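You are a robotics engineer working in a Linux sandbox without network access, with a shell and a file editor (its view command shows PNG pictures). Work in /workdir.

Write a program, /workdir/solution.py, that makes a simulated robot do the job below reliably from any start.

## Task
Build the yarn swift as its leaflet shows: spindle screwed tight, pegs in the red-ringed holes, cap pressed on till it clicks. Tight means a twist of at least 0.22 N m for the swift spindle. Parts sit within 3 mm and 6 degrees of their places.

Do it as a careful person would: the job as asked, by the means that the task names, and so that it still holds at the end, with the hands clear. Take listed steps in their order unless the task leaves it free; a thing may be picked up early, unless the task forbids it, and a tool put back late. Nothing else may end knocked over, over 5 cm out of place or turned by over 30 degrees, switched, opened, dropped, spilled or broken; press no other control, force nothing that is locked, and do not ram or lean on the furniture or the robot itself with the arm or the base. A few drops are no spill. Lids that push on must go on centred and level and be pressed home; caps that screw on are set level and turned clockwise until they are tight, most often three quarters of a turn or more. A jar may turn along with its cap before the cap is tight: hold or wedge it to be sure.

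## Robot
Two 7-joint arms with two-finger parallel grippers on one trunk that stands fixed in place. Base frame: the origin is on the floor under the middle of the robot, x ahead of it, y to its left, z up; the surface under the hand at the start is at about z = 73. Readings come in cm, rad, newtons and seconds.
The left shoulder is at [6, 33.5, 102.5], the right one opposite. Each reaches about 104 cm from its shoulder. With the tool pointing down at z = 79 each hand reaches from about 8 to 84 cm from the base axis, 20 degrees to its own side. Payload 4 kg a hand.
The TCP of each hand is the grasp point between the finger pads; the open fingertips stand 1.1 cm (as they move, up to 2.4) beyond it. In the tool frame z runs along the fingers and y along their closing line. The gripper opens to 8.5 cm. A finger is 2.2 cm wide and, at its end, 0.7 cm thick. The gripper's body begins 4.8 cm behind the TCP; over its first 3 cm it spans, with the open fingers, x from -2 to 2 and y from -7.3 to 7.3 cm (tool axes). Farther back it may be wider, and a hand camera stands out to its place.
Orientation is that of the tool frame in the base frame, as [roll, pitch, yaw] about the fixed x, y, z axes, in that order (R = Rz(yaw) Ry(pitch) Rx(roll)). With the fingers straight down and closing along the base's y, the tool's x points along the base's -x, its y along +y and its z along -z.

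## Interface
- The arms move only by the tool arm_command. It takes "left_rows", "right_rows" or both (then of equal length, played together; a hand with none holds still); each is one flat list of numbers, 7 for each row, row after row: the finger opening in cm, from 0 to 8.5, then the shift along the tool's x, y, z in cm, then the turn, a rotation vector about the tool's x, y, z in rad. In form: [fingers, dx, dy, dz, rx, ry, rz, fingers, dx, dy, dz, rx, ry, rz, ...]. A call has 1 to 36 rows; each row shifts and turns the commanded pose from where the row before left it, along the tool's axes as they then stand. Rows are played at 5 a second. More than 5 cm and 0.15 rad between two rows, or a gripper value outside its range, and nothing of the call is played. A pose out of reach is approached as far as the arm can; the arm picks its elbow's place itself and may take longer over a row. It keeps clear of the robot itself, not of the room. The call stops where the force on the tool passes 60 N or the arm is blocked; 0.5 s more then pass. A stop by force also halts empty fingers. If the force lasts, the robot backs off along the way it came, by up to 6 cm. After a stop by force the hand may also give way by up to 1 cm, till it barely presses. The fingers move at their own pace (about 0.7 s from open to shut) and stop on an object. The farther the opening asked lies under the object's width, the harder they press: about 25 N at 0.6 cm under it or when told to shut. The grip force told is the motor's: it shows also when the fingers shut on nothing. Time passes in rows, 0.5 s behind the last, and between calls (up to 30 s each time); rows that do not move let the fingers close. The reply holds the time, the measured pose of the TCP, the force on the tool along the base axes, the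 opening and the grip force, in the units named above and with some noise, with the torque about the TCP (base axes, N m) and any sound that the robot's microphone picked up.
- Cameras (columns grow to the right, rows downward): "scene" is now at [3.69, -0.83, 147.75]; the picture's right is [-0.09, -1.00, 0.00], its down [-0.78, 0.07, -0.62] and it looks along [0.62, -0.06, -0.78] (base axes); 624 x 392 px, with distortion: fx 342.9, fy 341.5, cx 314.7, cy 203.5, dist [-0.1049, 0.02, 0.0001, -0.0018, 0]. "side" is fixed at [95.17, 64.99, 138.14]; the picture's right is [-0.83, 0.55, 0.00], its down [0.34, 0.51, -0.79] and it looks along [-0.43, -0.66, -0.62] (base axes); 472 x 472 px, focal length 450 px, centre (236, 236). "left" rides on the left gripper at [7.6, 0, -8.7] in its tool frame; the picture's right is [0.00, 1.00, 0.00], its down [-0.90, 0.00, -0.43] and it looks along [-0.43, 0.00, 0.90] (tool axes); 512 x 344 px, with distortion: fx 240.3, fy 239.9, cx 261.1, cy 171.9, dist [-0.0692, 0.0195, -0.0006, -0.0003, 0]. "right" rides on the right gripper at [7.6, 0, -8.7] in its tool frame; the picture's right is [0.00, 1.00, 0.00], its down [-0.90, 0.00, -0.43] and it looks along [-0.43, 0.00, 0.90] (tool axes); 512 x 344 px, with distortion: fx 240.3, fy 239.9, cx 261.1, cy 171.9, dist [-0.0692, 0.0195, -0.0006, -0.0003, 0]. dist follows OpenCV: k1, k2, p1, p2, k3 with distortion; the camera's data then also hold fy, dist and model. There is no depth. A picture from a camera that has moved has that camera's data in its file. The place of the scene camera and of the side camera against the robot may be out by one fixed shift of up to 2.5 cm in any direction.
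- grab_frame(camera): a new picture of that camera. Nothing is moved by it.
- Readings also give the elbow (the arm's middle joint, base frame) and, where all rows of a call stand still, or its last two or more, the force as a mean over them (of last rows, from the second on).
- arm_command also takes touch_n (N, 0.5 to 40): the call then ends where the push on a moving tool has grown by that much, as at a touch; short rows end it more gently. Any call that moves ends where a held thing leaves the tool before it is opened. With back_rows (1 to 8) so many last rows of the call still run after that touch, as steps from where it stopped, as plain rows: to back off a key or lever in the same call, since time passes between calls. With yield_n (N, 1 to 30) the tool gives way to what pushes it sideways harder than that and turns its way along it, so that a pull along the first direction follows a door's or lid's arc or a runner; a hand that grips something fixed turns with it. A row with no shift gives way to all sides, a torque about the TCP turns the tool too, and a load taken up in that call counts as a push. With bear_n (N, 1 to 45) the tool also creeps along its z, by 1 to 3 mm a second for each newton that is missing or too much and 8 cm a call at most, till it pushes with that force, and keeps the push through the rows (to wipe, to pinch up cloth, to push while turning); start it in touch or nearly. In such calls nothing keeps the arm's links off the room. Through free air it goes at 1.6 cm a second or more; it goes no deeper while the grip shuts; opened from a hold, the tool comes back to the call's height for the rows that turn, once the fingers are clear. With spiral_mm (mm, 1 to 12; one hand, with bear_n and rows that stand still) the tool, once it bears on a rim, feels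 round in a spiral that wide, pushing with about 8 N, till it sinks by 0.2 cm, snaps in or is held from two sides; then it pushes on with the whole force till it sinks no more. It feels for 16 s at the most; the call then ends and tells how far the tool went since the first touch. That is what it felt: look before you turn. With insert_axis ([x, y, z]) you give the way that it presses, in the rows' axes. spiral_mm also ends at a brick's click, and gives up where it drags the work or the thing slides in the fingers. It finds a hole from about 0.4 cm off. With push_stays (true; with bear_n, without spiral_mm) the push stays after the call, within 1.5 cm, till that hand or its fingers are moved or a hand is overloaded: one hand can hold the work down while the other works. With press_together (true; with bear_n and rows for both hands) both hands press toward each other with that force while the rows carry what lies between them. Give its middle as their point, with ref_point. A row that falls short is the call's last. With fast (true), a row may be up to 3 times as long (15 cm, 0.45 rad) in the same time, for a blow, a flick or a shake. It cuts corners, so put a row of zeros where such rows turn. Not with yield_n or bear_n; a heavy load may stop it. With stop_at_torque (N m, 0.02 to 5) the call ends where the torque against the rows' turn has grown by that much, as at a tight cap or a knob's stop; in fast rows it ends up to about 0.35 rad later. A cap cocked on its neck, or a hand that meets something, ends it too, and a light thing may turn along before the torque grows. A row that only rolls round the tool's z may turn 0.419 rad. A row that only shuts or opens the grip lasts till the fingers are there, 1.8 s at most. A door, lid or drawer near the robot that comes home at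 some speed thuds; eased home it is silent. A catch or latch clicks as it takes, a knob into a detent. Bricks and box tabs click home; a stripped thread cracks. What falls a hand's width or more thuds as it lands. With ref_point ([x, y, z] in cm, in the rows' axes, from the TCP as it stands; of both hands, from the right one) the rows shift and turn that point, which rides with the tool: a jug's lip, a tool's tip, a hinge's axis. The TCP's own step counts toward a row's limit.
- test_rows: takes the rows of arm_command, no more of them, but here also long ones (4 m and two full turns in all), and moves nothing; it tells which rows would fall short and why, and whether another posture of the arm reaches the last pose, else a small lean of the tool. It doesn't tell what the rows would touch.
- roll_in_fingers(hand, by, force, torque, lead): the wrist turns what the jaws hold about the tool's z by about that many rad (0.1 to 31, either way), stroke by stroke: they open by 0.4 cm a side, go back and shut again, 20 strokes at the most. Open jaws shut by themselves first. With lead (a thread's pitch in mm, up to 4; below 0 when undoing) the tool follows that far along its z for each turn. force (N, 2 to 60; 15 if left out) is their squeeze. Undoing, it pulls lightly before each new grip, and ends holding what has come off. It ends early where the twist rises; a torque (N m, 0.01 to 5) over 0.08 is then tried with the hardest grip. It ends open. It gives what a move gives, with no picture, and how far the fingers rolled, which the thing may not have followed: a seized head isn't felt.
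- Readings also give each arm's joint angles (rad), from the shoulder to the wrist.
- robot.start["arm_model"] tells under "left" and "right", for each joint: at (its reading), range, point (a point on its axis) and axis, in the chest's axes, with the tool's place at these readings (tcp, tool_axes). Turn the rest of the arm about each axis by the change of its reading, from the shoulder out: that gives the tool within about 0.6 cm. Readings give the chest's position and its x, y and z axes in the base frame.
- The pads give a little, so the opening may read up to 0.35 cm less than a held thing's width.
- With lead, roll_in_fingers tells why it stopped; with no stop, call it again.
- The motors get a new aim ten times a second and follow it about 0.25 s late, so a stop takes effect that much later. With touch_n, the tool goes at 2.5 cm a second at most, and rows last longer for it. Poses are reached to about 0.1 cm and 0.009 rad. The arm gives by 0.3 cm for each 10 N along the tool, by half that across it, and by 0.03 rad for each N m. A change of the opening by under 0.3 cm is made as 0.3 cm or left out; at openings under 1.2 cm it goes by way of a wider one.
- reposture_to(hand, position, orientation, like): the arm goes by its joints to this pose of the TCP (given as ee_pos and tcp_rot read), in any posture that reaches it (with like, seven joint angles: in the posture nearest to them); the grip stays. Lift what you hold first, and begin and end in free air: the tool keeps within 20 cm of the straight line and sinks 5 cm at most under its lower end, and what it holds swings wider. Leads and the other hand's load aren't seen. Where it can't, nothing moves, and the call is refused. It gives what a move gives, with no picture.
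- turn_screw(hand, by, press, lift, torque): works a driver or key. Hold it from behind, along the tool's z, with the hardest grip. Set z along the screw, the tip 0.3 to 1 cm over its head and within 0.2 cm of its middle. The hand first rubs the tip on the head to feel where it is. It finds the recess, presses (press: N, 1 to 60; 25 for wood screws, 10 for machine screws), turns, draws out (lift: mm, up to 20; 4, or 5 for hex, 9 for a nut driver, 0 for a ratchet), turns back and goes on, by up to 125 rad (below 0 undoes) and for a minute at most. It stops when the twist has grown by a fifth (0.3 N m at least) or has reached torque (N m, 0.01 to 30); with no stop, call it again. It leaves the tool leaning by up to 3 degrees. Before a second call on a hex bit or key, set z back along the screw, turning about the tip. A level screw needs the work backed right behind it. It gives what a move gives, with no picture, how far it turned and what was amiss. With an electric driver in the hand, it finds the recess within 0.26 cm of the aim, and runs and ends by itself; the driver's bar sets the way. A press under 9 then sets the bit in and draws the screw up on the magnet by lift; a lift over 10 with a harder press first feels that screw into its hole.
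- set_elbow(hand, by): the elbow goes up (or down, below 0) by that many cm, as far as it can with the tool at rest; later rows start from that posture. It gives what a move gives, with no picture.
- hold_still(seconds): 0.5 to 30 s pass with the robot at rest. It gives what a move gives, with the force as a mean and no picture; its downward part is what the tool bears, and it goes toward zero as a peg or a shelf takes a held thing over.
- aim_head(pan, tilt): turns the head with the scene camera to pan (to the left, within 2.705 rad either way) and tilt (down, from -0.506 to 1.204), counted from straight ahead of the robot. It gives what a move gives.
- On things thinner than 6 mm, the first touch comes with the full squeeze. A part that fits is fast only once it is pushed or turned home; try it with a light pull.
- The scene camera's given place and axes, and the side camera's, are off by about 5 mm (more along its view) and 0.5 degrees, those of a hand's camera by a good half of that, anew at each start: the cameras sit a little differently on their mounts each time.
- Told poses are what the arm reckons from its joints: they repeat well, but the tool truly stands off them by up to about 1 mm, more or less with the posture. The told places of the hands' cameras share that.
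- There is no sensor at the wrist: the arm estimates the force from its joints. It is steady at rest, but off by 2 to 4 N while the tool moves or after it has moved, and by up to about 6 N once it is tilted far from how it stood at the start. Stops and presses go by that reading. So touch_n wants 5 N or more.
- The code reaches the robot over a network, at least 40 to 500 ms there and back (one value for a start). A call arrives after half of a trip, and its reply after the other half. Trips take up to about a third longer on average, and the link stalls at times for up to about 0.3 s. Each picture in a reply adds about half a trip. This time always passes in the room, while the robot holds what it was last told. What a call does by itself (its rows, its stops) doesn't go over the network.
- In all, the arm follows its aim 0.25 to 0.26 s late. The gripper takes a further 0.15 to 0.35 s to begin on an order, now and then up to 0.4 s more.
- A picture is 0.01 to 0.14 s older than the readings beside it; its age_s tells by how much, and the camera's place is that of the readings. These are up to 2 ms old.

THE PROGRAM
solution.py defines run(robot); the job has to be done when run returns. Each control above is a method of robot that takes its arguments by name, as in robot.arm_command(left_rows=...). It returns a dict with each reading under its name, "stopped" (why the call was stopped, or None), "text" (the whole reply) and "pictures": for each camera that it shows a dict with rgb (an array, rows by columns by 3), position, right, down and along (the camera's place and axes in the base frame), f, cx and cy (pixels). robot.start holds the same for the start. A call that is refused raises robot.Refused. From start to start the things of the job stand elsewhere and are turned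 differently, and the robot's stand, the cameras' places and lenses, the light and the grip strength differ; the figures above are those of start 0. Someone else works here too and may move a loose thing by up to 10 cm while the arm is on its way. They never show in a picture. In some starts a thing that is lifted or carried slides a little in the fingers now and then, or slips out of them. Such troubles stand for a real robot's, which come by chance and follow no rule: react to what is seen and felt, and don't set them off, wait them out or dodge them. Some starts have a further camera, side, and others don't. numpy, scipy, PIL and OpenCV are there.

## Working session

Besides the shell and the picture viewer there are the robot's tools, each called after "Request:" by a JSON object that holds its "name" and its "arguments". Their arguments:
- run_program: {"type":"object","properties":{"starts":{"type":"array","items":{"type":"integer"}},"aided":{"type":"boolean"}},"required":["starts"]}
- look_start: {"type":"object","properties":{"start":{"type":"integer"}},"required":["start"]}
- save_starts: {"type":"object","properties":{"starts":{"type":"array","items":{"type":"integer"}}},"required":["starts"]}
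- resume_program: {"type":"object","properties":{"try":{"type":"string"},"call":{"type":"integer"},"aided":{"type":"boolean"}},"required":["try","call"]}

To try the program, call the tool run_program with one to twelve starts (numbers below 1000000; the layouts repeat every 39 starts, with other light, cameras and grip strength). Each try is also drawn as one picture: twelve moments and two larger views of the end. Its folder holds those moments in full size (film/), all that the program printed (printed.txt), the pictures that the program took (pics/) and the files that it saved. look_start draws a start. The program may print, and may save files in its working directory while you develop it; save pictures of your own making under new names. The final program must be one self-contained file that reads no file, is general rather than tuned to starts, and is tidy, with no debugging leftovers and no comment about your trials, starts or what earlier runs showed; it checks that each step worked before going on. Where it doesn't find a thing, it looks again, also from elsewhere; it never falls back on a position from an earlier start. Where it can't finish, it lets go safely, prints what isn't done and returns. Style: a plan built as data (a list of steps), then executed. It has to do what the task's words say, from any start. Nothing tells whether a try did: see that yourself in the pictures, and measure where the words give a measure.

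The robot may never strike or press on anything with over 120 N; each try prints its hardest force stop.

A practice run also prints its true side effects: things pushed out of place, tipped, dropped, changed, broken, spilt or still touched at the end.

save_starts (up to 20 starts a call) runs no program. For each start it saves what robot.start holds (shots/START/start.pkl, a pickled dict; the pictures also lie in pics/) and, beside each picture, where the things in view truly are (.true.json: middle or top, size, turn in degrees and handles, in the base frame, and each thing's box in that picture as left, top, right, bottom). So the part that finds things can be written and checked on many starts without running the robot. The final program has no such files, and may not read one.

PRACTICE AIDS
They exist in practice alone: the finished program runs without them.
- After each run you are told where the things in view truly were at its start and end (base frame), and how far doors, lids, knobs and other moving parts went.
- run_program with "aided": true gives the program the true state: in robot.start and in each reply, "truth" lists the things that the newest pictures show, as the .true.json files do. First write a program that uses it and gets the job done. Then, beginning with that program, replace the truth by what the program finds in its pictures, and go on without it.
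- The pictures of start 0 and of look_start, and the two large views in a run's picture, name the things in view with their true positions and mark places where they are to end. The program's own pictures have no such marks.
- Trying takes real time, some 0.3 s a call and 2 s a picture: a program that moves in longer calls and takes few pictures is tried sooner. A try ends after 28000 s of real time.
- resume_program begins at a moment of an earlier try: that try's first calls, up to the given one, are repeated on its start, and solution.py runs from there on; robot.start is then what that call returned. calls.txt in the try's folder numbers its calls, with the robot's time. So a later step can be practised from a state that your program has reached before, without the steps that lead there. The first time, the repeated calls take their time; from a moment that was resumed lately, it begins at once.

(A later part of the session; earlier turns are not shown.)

```bash
cd /workdir; cat src/f_planning.py
```

```text
# ---------------------------------------------------------------- room to move

class Relief:
    """How high things stand over each spot, to keep hands and loads clear of them."""

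    STEP, CORNER, SIZE = 0.2, np.array([0.0, -90.0]), (650, 900)

    def __init__(self, things, floor):
        self.floor, self.widened = floor, {}
        self.ground = np.full(self.SIZE, floor, np.float32)
        self.top = np.zeros(self.SIZE, np.float32)
        for thing in things:
            if thing.kind == "board":
                corners = self.cells(carry(thing.pose, BOARD_CORNERS * 1.01))
                cv2.fillConvexPoly(self.ground, corners[:, ::-1].astype(np.int32), float(thing.pose[2, 3]))
            for solid in thing.shape.solids:
                self.add(solid, thing.pose)

    def add(self, solid, pose):
        corners = carry(pose, solid.corners)
        cells = self.cells(corners)
        low, high = cells.min(0), cells.max(0) + 1
        covered = np.zeros(high - low, np.uint8)
        cv2.fillConvexPoly(covered, cv2.convexHull((cells - low)[:, ::-1].astype(np.int32)), 1)
        spots = lattice(*map(range, low, high)) * self.STEP + self.CORNER
        planes = solid.planes @ inverse(pose)
        planes = planes[planes[:, 2] > 0.2]
        height = (-(spots @ planes[:, :2].T + planes[:, 3]) / planes[:, 2]).min(1, initial=corners[:, 2].max())
        patch = self.top[low[0]:high[0], low[1]:high[1]]
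        np.maximum(patch, covered * height.reshape(covered.shape), out=patch)

    def cells(self, points):
        cells = np.round((points[..., :2] - self.CORNER) / self.STEP).astype(int)
        return cells.clip(0, np.subtract(self.SIZE, 1))

    def height(self, points):
        cells = tuple(self.cells(points).T)
        return np.maximum(self.top[cells], self.ground[cells])

    def overlap(self, points, margin):
        """By how much each set of points must rise to keep that margin from things and stay off the floor."""
        if margin not in self.widened:
            disc = cv2.getStructuringElement(cv2.MORPH_ELLIPSE, (2 * round(margin / self.STEP) + 1,) * 2)
            self.widened[margin] = np.maximum(cv2.dilate(self.top, disc) + margin / 2, self.ground + 0.04)
        cells = self.cells(points)
        return (self.widened[margin][cells[..., 0], cells[..., 1]] - points[..., 2]).max(-1)

    def clear(self, points, margin):
        return self.overlap(points, margin) < 0

    def crowding(self, poses, opening):
        """A cost for how near the hand comes to things in these poses; infinite if it touches."""
        fingers = carry_each(poses, finger_shape(round(opening, 1)).skin())
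        palm = carry_each(poses, PALM.skin(1.6))
        cost = np.where(self.clear(fingers, 0.2) & self.clear(palm - 0.4 * Z, 1.0), 0.0, np.inf)
        return cost + 1.0 * ~self.clear(fingers, 0.6) + 0.7 * ~self.clear(palm - 1.2 * Z, 2.4)


def hand_points(arm, opening):
    """Points on the hand and its load, in the tool's frame."""
    points = [finger_shape(round(opening, 1)).skin(), PALM.skin(1.6)]
    return np.vstack(points + ([carry(arm.held.pose, arm.held.shape.skin())] if arm.held else []))


def limbs(chain, joints):
    """Points along the middle of the upper arm and the forearm, for each posture."""
    points = chain.forward(joints)[1]
    parts = np.linspace(0, 1, 7)[:, None]
    return np.concatenate([points[:, None, a] * (1 - parts) + points[:, None, b] * parts
                           for a, b in ((1, 3), (3, 5))], 1)


def gaps_to(other, poses, points):
    """For each pose, how far these points of a hand keep from the other arm, up to 5 cm."""
    skin = [carry(thing.pose, thing.shape.skin(1.6)) for thing in other.body()]
    placed = carry_each(np.asarray(poses), points)
    near = cKDTree(np.vstack(skin)).query(placed, distance_upper_bound=5)[0]
    core = cKDTree(limbs(other.chain, other.joints[None])[0]).query(placed, distance_upper_bound=10)[0]
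    return np.minimum(near, core - 5).min(1, initial=5)


def arch(heights):
    """The lowest profile without a dip that is nowhere under the heights."""
    profile, at = heights.copy(), 0
    while at < len(heights) - 1:
        span = ((heights[at + 1:] - heights[at]) / np.arange(1, len(heights) - at)).argmax() + 1
        profile[at:at + span + 1] = np.linspace(heights[at], heights[at + span], span + 1)
        at += span
    return profile


# How far a way may bulge to the side and upwards, and how high over the table it keeps.
DIRECT = ((0, 0), (0, 8))
DETOURS = DIRECT + ((12, 0), (-12, 0), (12, 10), (-12, 10), (24, 4), (-24, 4), (0, 18))
HEADROOM = 4.2


def route(arm, goal, relief, bulges=DIRECT):
    """Poses that take the hand up, over things and down to the goal; None if there are none."""
    start, points = arm.aim, hand_points(arm, max(arm.opening, arm.width))
    sideways = unit(np.cross(Z, place_of(goal - start)) + 1e-3 * Y)
    least_gap = min(2.5, gaps_to(arm.other, [start], points[::3])[0] - 0.3)
    for about_tool, long_way in ((False, False), (True, False), (True, True), (False, True)):
        straight = np.array([start] + sweep(start, goal, about_tool, long_way, per_row=3))
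        bulge = np.minimum(1.5 * np.sin(np.linspace(0, np.pi, len(straight))), 1)
        for aside, over in bulges:
            way = straight.copy()
            way[:, :3, 3] += aside * bulge[:, None] * sideways
            placed = carry_each(way, points)
            lifts = np.max([relief.overlap(placed, 1.6) + 0.6, over * bulge,
                            relief.floor + HEADROOM - placed[..., 2].min(1)], 0)
            tops = [raised(*row) for row in zip(way[::3], arch(maximum_filter1d(lifts, 5)[::3]))]
            poses = sweep(start, tops[0], step=2.5) + tops[:1]
            poses += [pose for a, b in zip(tops, tops[1:]) for pose in sweep(a, b, step=ROW_SHIFT + 0.3)]
            poses += tops[-1:] + sweep(tops[-1], goal, step=2.5)
            if gaps_to(arm.other, poses, points[::3]).min() > least_gap and arm.chain.can_follow(arm.joints, poses):
                return poses + [goal]
    return None


# ---------------------------------------------------------------- grips

Grip = namedtuple("Grip", "pose cost")
Transfer = namedtuple("Transfer", "cost arm hold opening goal")
WIDTHS = {"foot": 3.4, "cross bar": 3.4, "dark arm": 3.0, "pale arm": 3.0,
          "washer": 4.0, "spindle": 4.2, "peg": 1.8, "cap": 2.6}
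# For turned parts: the height that is gripped, and how far the fingertips may pass it.
HOLDS = {"washer": (0.2, (0.5, 0.1)), "spindle": (2.0, (1.0,)),
         "peg": (6.6, (1.4, 0.6, 0.0)), "cap": (1.35, (1.0, 0.6, 0.2))}
HOVER, APART, PLAY, SQUEEZE = 5.0, 7.0, (2.2, 1.0), 0.8
MOST_LEAN, MOST_ROLL = 62 * DEG, 0.27
# A part that would cost more than this to fit from where it lies is laid down anew first.
LAST_RESORT = 12


@lru_cache(None)
def grips(kind):
    """The tool's poses on a part, all with the fingers closing along the part's y."""
    def grip(point, tilt, beyond, cost):
        back = shift(Z * (beyond - fingertip(WIDTHS[kind])))
        return Grip(shift(point) @ turn(Y * tilt * DEG) @ DOWN @ back, cost)

    if kind in BARS:
        return [grip([along, 0, 0.2 + 1.1 * abs(np.sin(tilt * DEG))], tilt, 0, cost + (tilt / 30) ** 2)
                for along, cost in ((3.4, 0), (4.4, 0.8), (-3.4, 2.5), (-4.4, 3.3), (6.5, 4))
                for tilt in range(-30, 31, 10)]
    height, passes = HOLDS[kind]
    tilts = (-10, 0, 10, 20, 180) if kind == "washer" else np.arange(-180, 180, 11.25)
    found = [grip(Z * height, tilt, beyond, n) for n, beyond in enumerate(passes) for tilt in tilts]
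    if kind == "peg":
        found += [grip(Z * 0.7, tilt, 0.3, LAST_RESORT) for tilt in tilts if abs(tilt) > 40]
    return found


def likenesses(kind, pose):
    """The poses in which a part fills the same place as in this one."""
    if kind in BARS:
        return np.array([pose, pose @ turn(Z * np.pi)])
    if abs(pose[2, 2]) < 0.95:
        pose = pose @ turn(Z * np.arctan2(pose[2, 1], pose[2, 0]))
    return np.array([pose @ turn(Z * angle) for angle in np.arange(0, 360, 15) * DEG])


def hand_costs(arm, tools, relief, opening, hover, roll=MOST_ROLL):
    """What it costs to have the tool in each pose and that far above it, and the wrist's angle."""
    costs, wrists = np.full(len(tools), np.inf), np.zeros(len(tools))
    lean = np.arccos(np.clip(-tools[:, 2, 2], -1, 1))
    fit = np.flatnonzero((lean < MOST_LEAN) & (np.abs(tools[:, 2, 1]) < roll))
    if len(fit):
        joints, strain = arm.chain.solve(tools[fit])
        strain = (strain + arm.chain.solve(raised(tools[fit], hover))[1]) / 2
        wrists[fit] = joints[:, 6]
        fit, strain = fit[np.isfinite(strain)], strain[np.isfinite(strain)]
    if len(fit):
        costs[fit] = (strain + relief.crowding(tools[fit], opening) + (lean[fit] / (35 * DEG)) ** 2
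                      + 12 * np.abs(tools[fit, 2, 1]))
    return costs, wrists


def transfers(kind, start, goals, failed, relief, entry):
    """For each goal, the cheapest way to take the part from the start and set it there.

    failed holds, for each arm, the poses of its tool in which it has failed to take the part.
    """
    on_part = np.array([grip.pose for grip in grips(kind)])
    grip_costs = np.array([grip.cost for grip in grips(kind)])
    starts = likenesses(kind, start)
    if kind in BARS:
        edge = shift(Z * 0.8)
        starts = np.array([raised(pose, abs(lean) * 2.6) @ edge @ turn(X * lean) @ inverse(edge)
                           for pose in starts for lean in (0, 0.12, -0.12, 0.24, -0.24)])
    ends = np.array([likenesses(kind, goal) for goal in goals])
    picks = starts[None] @ on_part[:, None]
    best = [Transfer(np.inf, None, None, None, None)] * len(goals)
    roll = MOST_ROLL + (abs(start[2, 1]) / 2 if kind in BARS else 0)
    for arm, failures in failed.items():
        tries = [hand_costs(arm, picks.reshape(-1, 4, 4), relief, WIDTHS[kind] + gap, HOVER, roll) for gap in PLAY]
        pick_costs = np.array([costs + n for n, (costs, _) in enumerate(tries)]).reshape(2, *picks.shape[:2])
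        for tool in failures[-3:]:
            pick_costs += 0.5 + 2.5 * np.exp(-4 * ((picks - tool)[..., :3, 2] ** 2).sum(-1))
        pick_wrists = tries[0][1].reshape(picks.shape[:2])
        for g in np.flatnonzero(np.isfinite(pick_costs).any((0, 2))):
            tools = ends.reshape(-1, 4, 4) @ on_part[g]
            costs, wrists = hand_costs(arm, tools, relief, WIDTHS[kind] + PLAY[1], entry + 2)
            if entry:
                # A hand that leans in from the other's side leaves that one no room to watch.
                costs += 5 * np.maximum(arm.sign * tools[:, 1, 2], 0)
            costs, wrists = costs.reshape(ends.shape[:2]), wrists.reshape(ends.shape[:2])
            total = (grip_costs[g] + pick_costs[:, g].min(0)[:, None] + costs[:, None]
                     + 0.15 * np.abs(wrists[:, None] - pick_wrists[g][:, None])
                     + 0.05 * np.abs(pick_wrists[g] - arm.joints[6])[:, None])
            for n, table in enumerate(total):
                s, e = np.unravel_index(table.argmin(), table.shape)
                if table[s, e] < best[n].cost:
                    hold = inverse(start) @ starts[s], on_part[g]
                    opening = WIDTHS[kind] + PLAY[pick_costs[:, g, s].argmin()]
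                    best[n] = Transfer(table[s, e], arm, hold, opening, ends[n, e])
    return best


def handover(giver, relief):
    """Where the giver is to hold its bar for the other hand to take it from behind, and that hand's grip on it.

    Returns the giver's pose, the other's pose against it, and the bar's against that one; or None.
    """
    def strain(arm, tools):
        """The arm's strain, with more for fingers that point up; infinite for a flipped wrist."""
        joints, costs = arm.chain.solve(tools.reshape(-1, 4, 4))
        return np.where(joints[:, 5] > 0.3, costs, np.inf).reshape(tools.shape[:-2]) + tools[..., 2, 2].clip(0)

    bar, taker = giver.held, giver.other
    righted = likenesses(bar.kind, bar.pose @ shift(Z * bar.shape.high[2]) @ turn(X * np.pi))
    takes = [(pose @ grip.pose, grip) for pose in righted for grip in grips(bar.kind)]
    takes = [(tool, grip) for tool, grip in takes if length(place_of(tool)) > 5.5]
    in_air = np.array([flat(x, 0, relief.floor + 33, yaw * DEG) @ turn(X * roll * DEG) @ turn(Y * spin * DEG)
                       @ turn(X * -giver.sign * np.pi / 2)
                       for x, yaw, roll, spin in lattice((50, 57), (-20, 0, 20), (-20, 0, 20), range(0, 360, 15))])
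    gives = in_air[relief.clear(carry_each(in_air, bar.shape.skin(1.6)) - 5 * Z, 4.0)] @ inverse(bar.pose)
    gives = gives[np.argsort(strain(giver, gives))[:60]]
    tools = gives[:, None] @ np.array([tool for tool, _ in takes])
    costs = (strain(giver, gives)[:, None] + strain(taker, tools) + strain(taker, tools @ shift(-Z * APART))
             + [0.1 * grip.cost for _, grip in takes])
    g, t = np.unravel_index(costs.argmin(), costs.shape)
    return (gives[g], takes[t][0], inverse(takes[t][1].pose)) if np.isfinite(costs[g, t]) else None


# ---------------------------------------------------------------- places to look from

def viewpoints(mount, target, leans, distances):
    """Tool poses from which the hand's camera has the target in the upper middle of its picture."""
    poses = []
    for lean, distance, side, up in lattice(np.multiply(leans, DEG), distances, (-1, 1), (0.05, 0.35)):
        camera = turn(Y * lean) @ shift(Z * distance) @ turn(X * np.pi) @ turn(Z * side * np.pi / 2) @ turn(X * -up)
        poses.append(camera @ inverse(mount))
    bearings = np.array([shift(target) @ turn(Z * angle) for angle in np.arange(0, 360, 15) * DEG])
    return (bearings[:, None] @ np.array(poses)).reshape(-1, 4, 4)


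def telling(eye, part, blockers, direction):
    """How much a part's edges near its nose, seen from the eye, tell of its place along a direction."""
    rows = part.shape.contours(carry(inverse(part.pose), eye))
    points, tangents = carry(part.pose, rows[:, :3]), rows[:, 3:6] @ part.pose[:3, :3].T
    weights = rows[:, 6] / (1 + (length(rows[:, :3] - Z * part.shape.low[2]) / 3) ** 2)
    weights *= ~np.any([part.hides(eye, points, 0.06)] + [t.hides(eye, points, -0.3) for t in blockers], 0)
    return weights @ (unit(np.cross(tangents, points - eye)) @ direction * 20 / length(points - eye)) ** 2


def ranked_viewpoints(arm, target, relief, blockers, leans, distances):
    """Reachable, unhindered viewpoints of the target, best first.

    If the other hand holds a part, those are preferred that show what its own camera cannot tell.
    """
    other, tools = arm.other, viewpoints(arm.mount, target, leans, distances)
    tools = np.vstack([tools[tools[:, 2, 2] < -0.55], arm.aim[None]])
    joints, costs = arm.chain.solve(tools)
    costs += relief.crowding(raised(tools, -2.0), FULL_OPENING)
    costs += 0.02 * length((tools - arm.aim)[:, :3, 3]) + 0.1 * np.abs(joints[:, 6] - arm.joints[6])
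    cameras = tools @ arm.mount
    sights = target - cameras[:, :3, 3]
    centred = (unit(sights) * cameras[:, :3, 2]).sum(1) > 0.92
    steep = -unit(sights)[:, 2] > np.cos((max(leans) + 2) * DEG)
    costs += np.where(centred & steep & (length(sights) < max(distances) + 1), 0.08 * length(sights), np.inf)
    gaps = length(limbs(arm.chain, joints)[:, :, None] - limbs(other.chain, other.joints[None])).min((1, 2))
    costs += np.where(gaps < 14, np.inf, np.maximum(22 - gaps, 0) * 0.2)
    fit = np.flatnonzero(np.isfinite(costs))
    around = target + np.vstack([circle(1.0, 0.3, 6), Z * 1.2])
    eyes, points = np.repeat(cameras[fit, :3, 3], len(around), 0), np.tile(around, (len(fit), 1))
    hidden = np.any([thing.hides(eyes, points) for thing in blockers], 0).reshape(-1, len(around)).sum(1)
    costs[fit] += np.where(hidden > 3, np.inf, hidden)
    if other.held:
        *hand, part = other.body()
        depth = unit(target - place_of(other.pose @ other.mount))
        eyes, which = np.unique(cameras[fit, :3, 3].round(1), axis=0, return_inverse=True)
        told = np.array([telling(eye, part, hand, depth) for eye in eyes])
        costs[fit] += 4 * np.sqrt(told.max(initial=0.1) / (told[which.ravel()] + 0.1))
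        if part.kind == "peg":
            costs += 4 * (unit(sights[:, :2]) @ unit(depth[:2])) ** 2
    for n in np.argsort(costs)[:np.isfinite(costs).sum()]:
        if gaps_to(other, tools[n:n + 1], hand_points(arm, FULL_OPENING))[0] > 3.5:
            yield tools[n]
```

```bash
cd /workdir; cat src/g_cell.py
```

```text
# ---------------------------------------------------------------- the swift

# Where a part goes (its pose on a carrier), by which fitted parts that seat is measured, and
# the heights over the seat at which the part begins to enter, is let go, and comes to rest.
Joint = namedtuple("Joint", "carrier pose marks entry release rest", defaults=(0.0, 0.0))
BASE = ("foot", "cross bar", "spindle", "washer")
PEGS = ("peg 1", "peg 2", "peg 3", "peg 4")
ROTOR = ("dark arm", "pale arm", *PEGS, "cap")
KNOB_TOP = FOOT_HEIGHT + KNOB_HEIGHT
PIN_LEFT, CAP_AT = PIN - WASHER_HEIGHT, ARM_HEIGHT + 0.2
THREAD, THREAD_PITCH = STUD - FOOT_HEIGHT / 2, 0.125
JOINTS = {
    "cross bar": Joint("foot", flat(0, 0, 0, 90 * DEG), BASE[:1], FOOT_HEIGHT / 2),
    "spindle": Joint("foot", flat(0, 0, FOOT_HEIGHT), BASE[:2], STUD, THREAD, THREAD),
    "washer": Joint("foot", flat(0, 0, KNOB_TOP), BASE[:3], PIN, 0.6),
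    "dark arm": Joint("foot", flat(0, 0, KNOB_TOP + WASHER_HEIGHT, 45 * DEG), BASE, PIN_LEFT),
    "pale arm": Joint("dark arm", flat(0, 0, 0, 90 * DEG), ("dark arm", "spindle"), PIN_LEFT - ARM_HEIGHT / 2),
    "peg 1": Joint("dark arm", flat(RING_AT, 0, ARM_HEIGHT), ("dark arm",), TENON),
    "peg 2": Joint("dark arm", flat(-RING_AT, 0, ARM_HEIGHT), ("dark arm",), TENON),
    "peg 3": Joint("dark arm", flat(0, RING_AT, ARM_HEIGHT), ("pale arm",), TENON),
    "peg 4": Joint("dark arm", flat(0, -RING_AT, ARM_HEIGHT), ("pale arm",), TENON),
    "cap": Joint("dark arm", flat(0, 0, CAP_AT), ("pale arm", "dark arm", "spindle"), PIN_LEFT - CAP_AT),
}
PARTS = BASE + ROTOR


def kind_of(name):
    return "peg" if name in PEGS else name


def part_at(name, pose):
    return Thing(kind_of(name), SHAPES[kind_of(name)], pose)


def on_site(name):
    """A part's pose in the finished swift, against the foot."""
    return on_site(JOINTS[name].carrier) @ JOINTS[name].pose if name in JOINTS else np.eye(4)


def nearest_likeness(kind, pose, to):
    """Of the poses in which a part fills the same place as in pose, the one nearest to another."""
    yaw = yaw_of(inverse(pose) @ to)
    return pose @ turn(Z * (np.round(yaw / np.pi) * np.pi if kind in BARS else yaw))


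def room_left(sites, name, points):
    """By how much a thing's points keep out of the way of the bars that are fitted before it."""
    room = np.inf
    for bar_name in BARS if sites is not None else ():
        if name not in PARTS or PARTS.index(bar_name) < max(PARTS.index(name), 1):
            local = np.abs(carry_each(inverse(sites @ on_site(bar_name)), points)[..., :2])
            gap = length(np.maximum(local - SHAPES[bar_name].high[:2], 0)).min(-1)
            needed = 2.0 if bar_name in BASE else 1.0 if name in BARS else 3.0
            room = np.minimum(room, gap - needed)
    return room


def footprint(thing):
    points = carry(thing.pose, thing.shape.skin(1.6))
    return points[np.unique(np.round(points[:, :2] / 1.2), axis=0, return_index=True)[1]]


def site_costs(sites, things):
    """How ill each pose of the foot suits: for what lies in the way there, and for the reach."""
    costs = np.zeros(len(sites))
    for name, thing in things.items():
        if name != "foot":
            room = room_left(sites, name, footprint(thing))
            in_the_way = np.inf if name in PEGS or name not in PARTS else 6.0
            costs += np.where(room < 0, in_the_way, np.maximum(1 - room / 3, 0) ** 2)
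    rings = carry_each(sites, np.array([place_of(on_site(peg)) for peg in PEGS]))
    costs += (np.maximum(rings[..., 0].max(1) - 70, 0) / 6) ** 2 + (sites[:, 1, 3] / 14) ** 2
    costs += (np.maximum(44 - sites[:, 0, 3], 0) / 6) ** 2
    ends = carry_each(sites, circle(10.0, count=4))
    return np.where(on_board(things["board"], ends, 1.0).all(1), costs, np.inf)


def board_poses(board, step, yaws):
    spots = lattice(np.arange(-26, 9, step), np.arange(-40, 41, step))
    return (board.pose @ np.array([flat(x, y, 0) for x, y in spots])[:, None]
            @ np.array([turn(Z * yaw * DEG) for yaw in yaws])).reshape(-1, 4, 4)


# ---------------------------------------------------------------- the work place

# Where both hands look from: offset from the middle of their half of the board, yaw and lean.
STATIONS = (((-4, 0, 27), 80, 0), ((-10, 0, 25), 165, -10), ((-8, 0, 17), 100, 0))
FAR_STATIONS = (((-12, 20, 28), 170, 0), ((-12, 18, 28), 20, 10), ((-22, 0, 28), 110, 0))
Pick = namedtuple("Pick", "name arm tool")


class Cell:
    """The two arms, and what is known of the things on the table."""

    def __init__(self, robot):
        self.arms = left, right = Arm(robot, "left"), Arm(robot, "right")
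        left.other, right.other = right, left
        self.things = {}
        self.built = []
        self.last_pick, self.failed_picks = Pick(None, None, None), []
        self.floor = SURFACE_GUESS + BOARD_THICKNESS

    def free_arms(self):
        return [arm for arm in self.arms if arm.held is None]

    def holder_of(self, name):
        return next((arm for arm in self.arms if arm.held and arm.held_name == name), None)

    def all_but(self, *names):
        return [thing for name, thing in self.things.items() if name not in names]

    def relief(self, *without):
        return Relief(self.all_but(*without), self.floor - BOARD_THICKNESS)

    def seat(self, name):
        """Where a part belongs, as the swift now stands or is going to."""
        carrier = JOINTS[name].carrier
        return (self.things[carrier].pose if carrier in self.built else self.seat(carrier)) @ JOINTS[name].pose

    def about_hub(self, angle):
        hub = place_of(self.things["foot"].pose)
        return shift(hub) @ turn(Z * angle) @ shift(-hub)

    def move_built(self, name, motion):
        """Books a level motion of a fitted part: its group follows, and the other keeps to the axis."""
        group, hub = BASE if name in BASE else ROTOR, place_of(self.things["foot"].pose)
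        along = shift((carry(motion, hub) - hub) * [1, 1, 0])
        turned_along = along @ self.about_hub(yaw_of(motion))
        for part in self.built:
            thing = self.things[part]
            self.things[part] = thing.at((turned_along if part in group else along) @ thing.pose)

    # ------------------------------------------------------------ moving

    def rest_pose(self, arm):
        return pointing((43, arm.sign * 46, self.floor + 26), arm.sign * 120 * DEG)

    def travel(self, arm, goal):
        """Takes the hand over things to the goal; the other one gives way if it must, and grips nothing."""
        if arm.held is None and arm.contorted():
            self.park(arm)
        relief = self.relief()
        poses = route(arm, goal, relief)
        for giving_way in (arm.other, arm):
            if poses is None and (giving_way is arm or not giving_way.squeezes):
                self.park(giving_way)
            poses = poses or route(arm, goal, relief, DETOURS)
        if poses is None:
            raise Setback(f"the {arm.side} hand has no free way")
        if not fly({arm: poses}):
            raise Setback(f"the {arm.side} hand did not get there ({arm.stopped or 'out of reach'})")

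    def park(self, arm):
        """Takes a hand out of the way, into an easy posture."""
        goal = self.rest_pose(arm)
        for _ in range(4):
            if length(place_of(arm.pose - goal)) < 1:
                break
            poses = route(arm, goal, self.relief(), DETOURS)
            if poses is None and arm.pose[2, 3] > goal[2, 3] + 4:
                break
            inward = unit((arm.chain.shoulder - place_of(arm.aim)) * [1, 1, 0])
            fly({arm: poses or sweep(arm.aim, shift(3 * inward + 9 * Z) @ arm.aim, step=2.5)})
        arm.unwind(goal)

    # ------------------------------------------------------------ looking

    def look_from(self, centres, offset, yaw, lean):
        """One view from each free hand, in mirrored poses beside the two centres."""
        relief, moves = self.relief(), {}
        for arm, centre in zip(self.arms, centres):
            if arm.held is None:
                goal = pointing(centre + np.multiply(offset, (1, arm.sign, 1)), arm.sign * yaw * DEG,
                                lean * DEG, arm.sign * yaw * DEG)
                arm.opening = FULL_OPENING
                if arm.pose[2, 3] > self.floor + 22:
                    arm.unwind(goal)
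                moves[arm] = route(arm, goal, relief) or [arm.aim]
        fly(moves)
        return [arm.look() for arm in moves]

    def halves(self):
        return carry(self.things["board"].pose, [(-8, 22, 0), (-8, -22, 0)])

    def survey(self):
        """Finds the board, learns how the cameras sit on the hands, and finds all the parts."""
        self.things = {}
        high = self.floor + 33
        fly({arm: sweep(arm.aim, raised(arm.aim, max(high - arm.aim[2, 3], 0))) for arm in self.arms})
        pairs, board = [], None
        for x, yaw, lean in ((46, 20, 12), (52, 90, 0), (40, 40, 25)):
            pairs.append(self.look_from(np.zeros((2, 3)), (x, 26, high), yaw, lean))
            board = find_board(sum(pairs, []), self.floor)
            if board:
                break
        if board is None:
            raise Setback("the green board does not show")
        self.set_board(board)
        pairs += [self.look_from(self.halves(), *station) for station in STATIONS]
        by_hand, views = list(zip(*pairs)), sum(pairs, [])
        self.set_mounts(by_hand, [rough_mount(own) for own in by_hand])
        self.find_loose(BARS, views)
        bars = [self.things[name] for name in BARS if name in self.things]
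        mounts, higher = calibrate(by_hand, bars, [self.things["leaflet"]])
        self.set_mounts(by_hand, mounts)
        self.floor += higher
        self.things = {}
        self.set_board(find_board(views, self.floor) or board)
        self.find_loose(BARS + PEGS + ("washer", "spindle", "cap"), views)

    def set_mounts(self, views_by_hand, mounts):
        for arm, views, mount in zip(self.arms, views_by_hand, mounts):
            arm.mount = mount
            for view in views:
                view.mount = mount

    def set_board(self, board):
        self.things["board"] = board
        self.things["leaflet"] = part_at("leaflet", board.pose @ shift(LEAFLET_AT))

    def find_loose(self, names, views):
        for name in names:
            found = find_level(kind_of(name), views, self.things["board"], self.all_but("board", name))
            if found:
                self.things[name] = found.thing

    def locate(self, name, views):
        """Measures a part, with all that is fixed to it. Tells whether it is still about where it was."""
        if name not in self.built:
            fit = fitted(self.things[name], views, self.all_but(name), (12, 4, 3, 2))
            if fit.share > least_share(fit.thing.kind) and fit.amount > 20:
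                self.things[name] = fit.thing
            return self.things[name] is fit.thing
        group = [part for part in self.built if (part in BASE) == (name in BASE)]
        motion, share, amount = refit([self.things[part] for part in group], views, self.all_but(*group),
                                      (0.5, 0.5, 0.1, 0, 0, 0.06), (12, 4, 3, 2))
        if share < 0.45 or amount < 20:
            return False
        self.move_built(name, motion)
        return True

    def turns_out_reversed(self, name, view):
        """Whether a close view shows a part the other way round. If so, books it so."""
        part = self.things[name]
        own, other = (fitted(thing, [view], self.all_but(name), (4, 3, 2)) for thing in (part, other_way_up(part)))
        if other.merit > 1.15 * own.merit:
            self.things[name] = other.thing
        return self.things[name] is not part

    def is_seated(self, name, views):
        """Whether a part that is lost from sight stands in its seat. If so, books it as fitted."""
        if name in JOINTS and set(PARTS[:PARTS.index(name)]) <= set(self.built):
            for height in {0.0, JOINTS[name].rest}:
                with suppress(Setback):
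                    self.confirm(name, views[-2:], height)
                    return True
                self.things.pop(name, None)
        return False

    def in_view(self, name, views):
        """Whether much of a part would show in the views, if it were where it is booked."""
        part, others = self.things[name], self.all_but(name)
        return sum(visible_edges(view, part, view.hands + others)[3].sum() for view in views) > 30

    def find_group(self, name, views):
        """Seeks a fitted bar all over the views, and books its group as moved with it."""
        last = self.things[name].pose
        found = find_level(name, views, self.things["board"], self.all_but("board", *self.built),
                           last[2, 3] - self.floor)
        if found:
            self.move_built(name, nearest_likeness(name, found.thing.pose, last) @ inverse(last))
        return found is not None

    def find_again(self, name, views):
        """Measures a part, and seeks it all over the views if it has left its place or a grip on it has failed."""
        if name in self.things and len(views) < 8 and not self.in_view(name, views):
            return False
        there = self.locate(name, views) if name in self.things else self.is_seated(name, views)
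        if name in self.built:
            return there or self.find_group(name, views)
        if there and name != self.last_pick.name:
            return True
        found = find_anyhow(kind_of(name), views, self.things["board"], self.all_but("board", name))
        if found and (not there or found.merit > 1.1 * fitted(self.things[name], views, self.all_but(name), (2,)).merit):
            self.things[name] = found.thing
        return there or found is not None

    def search(self, names, places=()):
        """Looks for parts: near these places and where they were last, then over the board, then round it."""
        def near(target):
            for arm in sorted(self.free_arms(), key=lambda arm: -arm.sign * target[1]):
                if self.watch(arm, target, (10, 25, 40), (28, 34)):
                    yield [arm.look()]

        def lookouts():
            for place in places:
                yield from near(place)
            for name in names[::-1]:
                if name in missing and name in self.things:
                    yield from near(place_of(self.things[name].pose))
            for arm in self.arms:
                self.park(arm)
            for station in STATIONS + FAR_STATIONS:
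                yield self.look_from(self.halves(), *station)

        missing, views = list(names), []
        for new in filter(None, lookouts()):
            views += new
            # One view does not tell well how far off a thing lies, unless it lies level.
            missing = [name for name in missing if not self.find_again(name, views)
                       or len(views) == 1 and is_askew(self.things[name])]
            if not missing:
                return
        raise Setback(f"the {missing[0]} does not show anywhere")

    def watch(self, arm, target, leans=(32, 45, 58), distances=(19, 23, 28, 33)):
        """Brings the hand's camera to where it sees the target well."""
        blockers = arm.other.body()[:2]
        blockers += [thing for thing in self.things.values() if thing.distance(target[None])[0] > 2.5]
        if arm.contorted():
            self.park(arm)
        arm.opening = FULL_OPENING
        relief = self.relief()
        tools = list(islice(ranked_viewpoints(arm, target, relief, blockers, leans, distances), 10))
        for bulges, tool in product((DIRECT, DETOURS), tools):
            if np.allclose(tool, arm.aim) and arm.width > FULL_OPENING - 0.2:
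                return True
            poses = route(arm, tool, relief, bulges)
            if poses and fly({arm: poses}):
                return True
        return False

    def compare(self, name, part, views, frame, spread, reach=12):
        """Measures a part, free to move by that spread in that frame, and the parts that it goes on.

        A part that no hand holds is taken to move with those. Returns its pose, or None if it is
        not there, and its seat, both in the first view's reckoning.
        """
        seat, marks = self.seat(name), JOINTS[name].marks
        spreads, sights = [], []
        part_links = [unknown(spreads, spread, frame)]
        mark_links = group_links(spreads, [self.things[mark] for mark in marks],
                                 (0.3, 0.3, 0.08, 0.002, 0.002, 0.03), seat)
        part_links += [] if self.holder_of(name) else mark_links[0]
        for n, view in enumerate(views):
            astray = [unknown(spreads, (0.15,) * 3 + (0.003,) * 3, shift(place_of(seat)), -1)] if n else []
            nearer = [] if name in BARS else [unknown(spreads, (0, 0, 0.3, 0, 0, 0), facing(view, middle_of(part)))]
            hands = [thing for thing in view.hands if thing.kind not in SHAPES]
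            sights.append(Sight(view, part, hands + self.all_but(name), part_links + nearer + astray))
            sights += [Sight(view, self.things[mark], hands + [part] + self.all_but(mark, name), links + astray)
                       for mark, links in zip(marks, mark_links)]
        values, scores = adjust(sights, spreads, (reach, 4, 3, 2, 2))
        is_part = np.array([sight.thing is part for sight in sights])
        if np.dot(scores[~is_part].sum(0), (1, -0.5)) <= 0:
            raise Setback(f"the {marks[0]} is not where it was")
        measured = seat @ twist(values[1])
        self.move_built(marks[0], measured @ inverse(seat))
        shows = np.dot(scores[is_part].sum(0), (1, -0.55 if name in BARS else -0.4)) > 0
        return moved(Sight(None, part, [], part_links), values).pose if shows else None, measured

    def measure(self, arm, views, unsure):
        """Measures how the held part sits in the fingers. Returns its seat, as the first view has it."""
        name, tool = arm.held_name, views[0].tool
        for slide in (0.75,) if unsure else (0.25, 0.75):
            pose, seat = self.compare(name, arm.held.at(tool @ arm.held.pose), views, tool @ shift(Z * 1.5),
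                                      (slide, 0.04, slide, 0.008, slide / 8, 0.008), int(4 + 32 * slide))
            if pose is not None:
                arm.held = arm.held.at(inverse(tool) @ pose)
                return seat
        raise Setback(f"the {name} does not sit in the fingers as it should")

    def confirm(self, name, views, height=0.0):
        """Checks that a part is in its seat, about that high over it, and books it as fitted.

        Returns how high it stands.
        """
        expected = part_at(name, raised(self.seat(name), height))
        pose, seat = self.compare(name, expected, views, expected.pose, (0.1, 0.1, 0.3, 0.02, 0.02, 0.02))
        self.built = [part for part in self.built if part != name]
        self.things.pop(name, None)
        if pose is None or colour_shares([expected.at(pose)], expected.kind, views, self.all_but())[0] < 0.1:
            raise Setback(f"the {name} does not show in its seat")
        height = np.clip(pose[2, 3] - seat[2, 3], 0, JOINTS[name].rest)
        off = inverse(raised(seat, height)) @ pose
        if length(place_of(off)) > 0.28 or length(rotation_vector(off)) > (0.075 if name in BARS else 0.1):
            self.things[name] = expected.at(pose)
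            raise Setback(f"the {name} is {length(place_of(off)):.1f} cm off its seat")
        self.things[name] = expected.at(raised(self.seat(name), height))
        self.built.append(name)
        return height

    # ------------------------------------------------------------ handling

    def pick(self, name, transfer):
        """Takes a part from where it lies and lifts it clear."""
        arm, (spin, grip) = transfer.arm, transfer.hold
        planned = self.things[name].pose @ spin @ grip
        arm.opening, arm.destination, self.last_pick = transfer.opening, None, Pick(name, arm, planned)
        self.travel(arm, raised(planned, HOVER))
        view = arm.look()
        if not self.locate(name, [view]):
            raise Setback(f"the {name} is not where it was")
        part = self.things[name]
        if (name in (*BARS, "cap") or abs(part.pose[2, 2]) < 0.5) and self.turns_out_reversed(name, view):
            raise Setback(f"the {name} lies the other way round")
        tool = part.pose @ spin @ grip
        shifted = length(place_of(tool - planned)) > 0.2
        if shifted and np.isinf(self.relief(name).crowding(tool[None], arm.opening)[0]):
            raise Setback(f"the fingers have no room beside the {name}")
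        self.sink(arm, name, tool)
        arm.fingers(WIDTHS[part.kind] - SQUEEZE)
        if not arm.grips(WIDTHS[part.kind], 0.9 if is_askew(part) else 0):
            raise Setback(f"the fingers did not close on the {name}")
        short = shift(place_of(inverse(arm.pose) @ tool) * [1, 0, 1])
        arm.held, arm.held_name = self.things.pop(name).at(short @ inverse(grip)), name
        if not arm.go(raised(arm.aim, 3.0), step=0.8):
            raise Setback(f"the {name} did not come up ({arm.stopped})")
        if not arm.grips(WIDTHS[part.kind]):
            raise Setback(f"the {name} is wedged in the fingers")

    def close_in(self, arm, name, grip, opening):
        """Lowers the open fingers to a pose that is given against a fitted part."""
        arm.opening = opening
        self.travel(arm, raised(self.things[name].pose @ grip, HOVER))
        if not self.locate(name, [arm.look()]):
            raise Setback(f"the {name} is not where it was")
        self.sink(arm, name, self.things[name].pose @ grip)

    def sink(self, arm, name, tool):
        arm.go(raised(tool, HOVER - 1))
        if not arm.go(tool, step=0.5, touch_n=8) and arm.pose[2, 3] > tool[2, 3] + 0.3:
            raise Setback(f"the fingers met something above the {name}")

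    def let_go(self, arm):
        """Opens the fingers and lifts them off the part."""
        part, arm.held = arm.held.at(arm.pose @ arm.held.pose), None
        self.things[arm.held_name] = part
        arm.fingers(WIDTHS[part.kind] + PLAY[1])
        arm.go(raised(arm.aim, HOVER), step=1.2)

    def set_down(self, arm, goal):
        """Carries the held part to a pose on the board and leaves it there."""
        tool = goal @ inverse(arm.held.pose)
        self.travel(arm, raised(tool, 2.0))
        if not arm.go(raised(tool, -0.3), step=0.2, touch_n=6) and arm.pose[2, 3] > tool[2, 3] + 1.0:
            raise Setback(f"the {arm.held_name} met something on its way down")
        self.let_go(arm)
        self.things[arm.held_name].pose = goal

    def line_up(self, arm, tool, seat, height):
        """Brings the held part, last seen with the tool at that pose, that high over its seat.

        Returns how far it was off to the side.
        """
        now = tool @ arm.held.pose
        goal = raised(nearest_likeness(arm.held.kind, seat, now), height)
        wanted = goal @ inverse(now) @ arm.pose
        nose, misses = carry(arm.held.pose, Z * arm.held.shape.low[2]), []
        for gain in (1.0, 0.8, 0.6):
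            off, miss = inverse(arm.pose) @ wanted, carry(wanted, nose) - carry(arm.pose, nose)
            misses.append(length(miss[:2]))
            if misses[-1] < 0.04 and abs(miss[2]) < 0.2 and length(rotation_vector(off)) < 0.01:
                break
            arm.go(arm.aim @ twist(gain * np.r_[place_of(off), rotation_vector(off)]), step=0.6)
        return misses[0]
```

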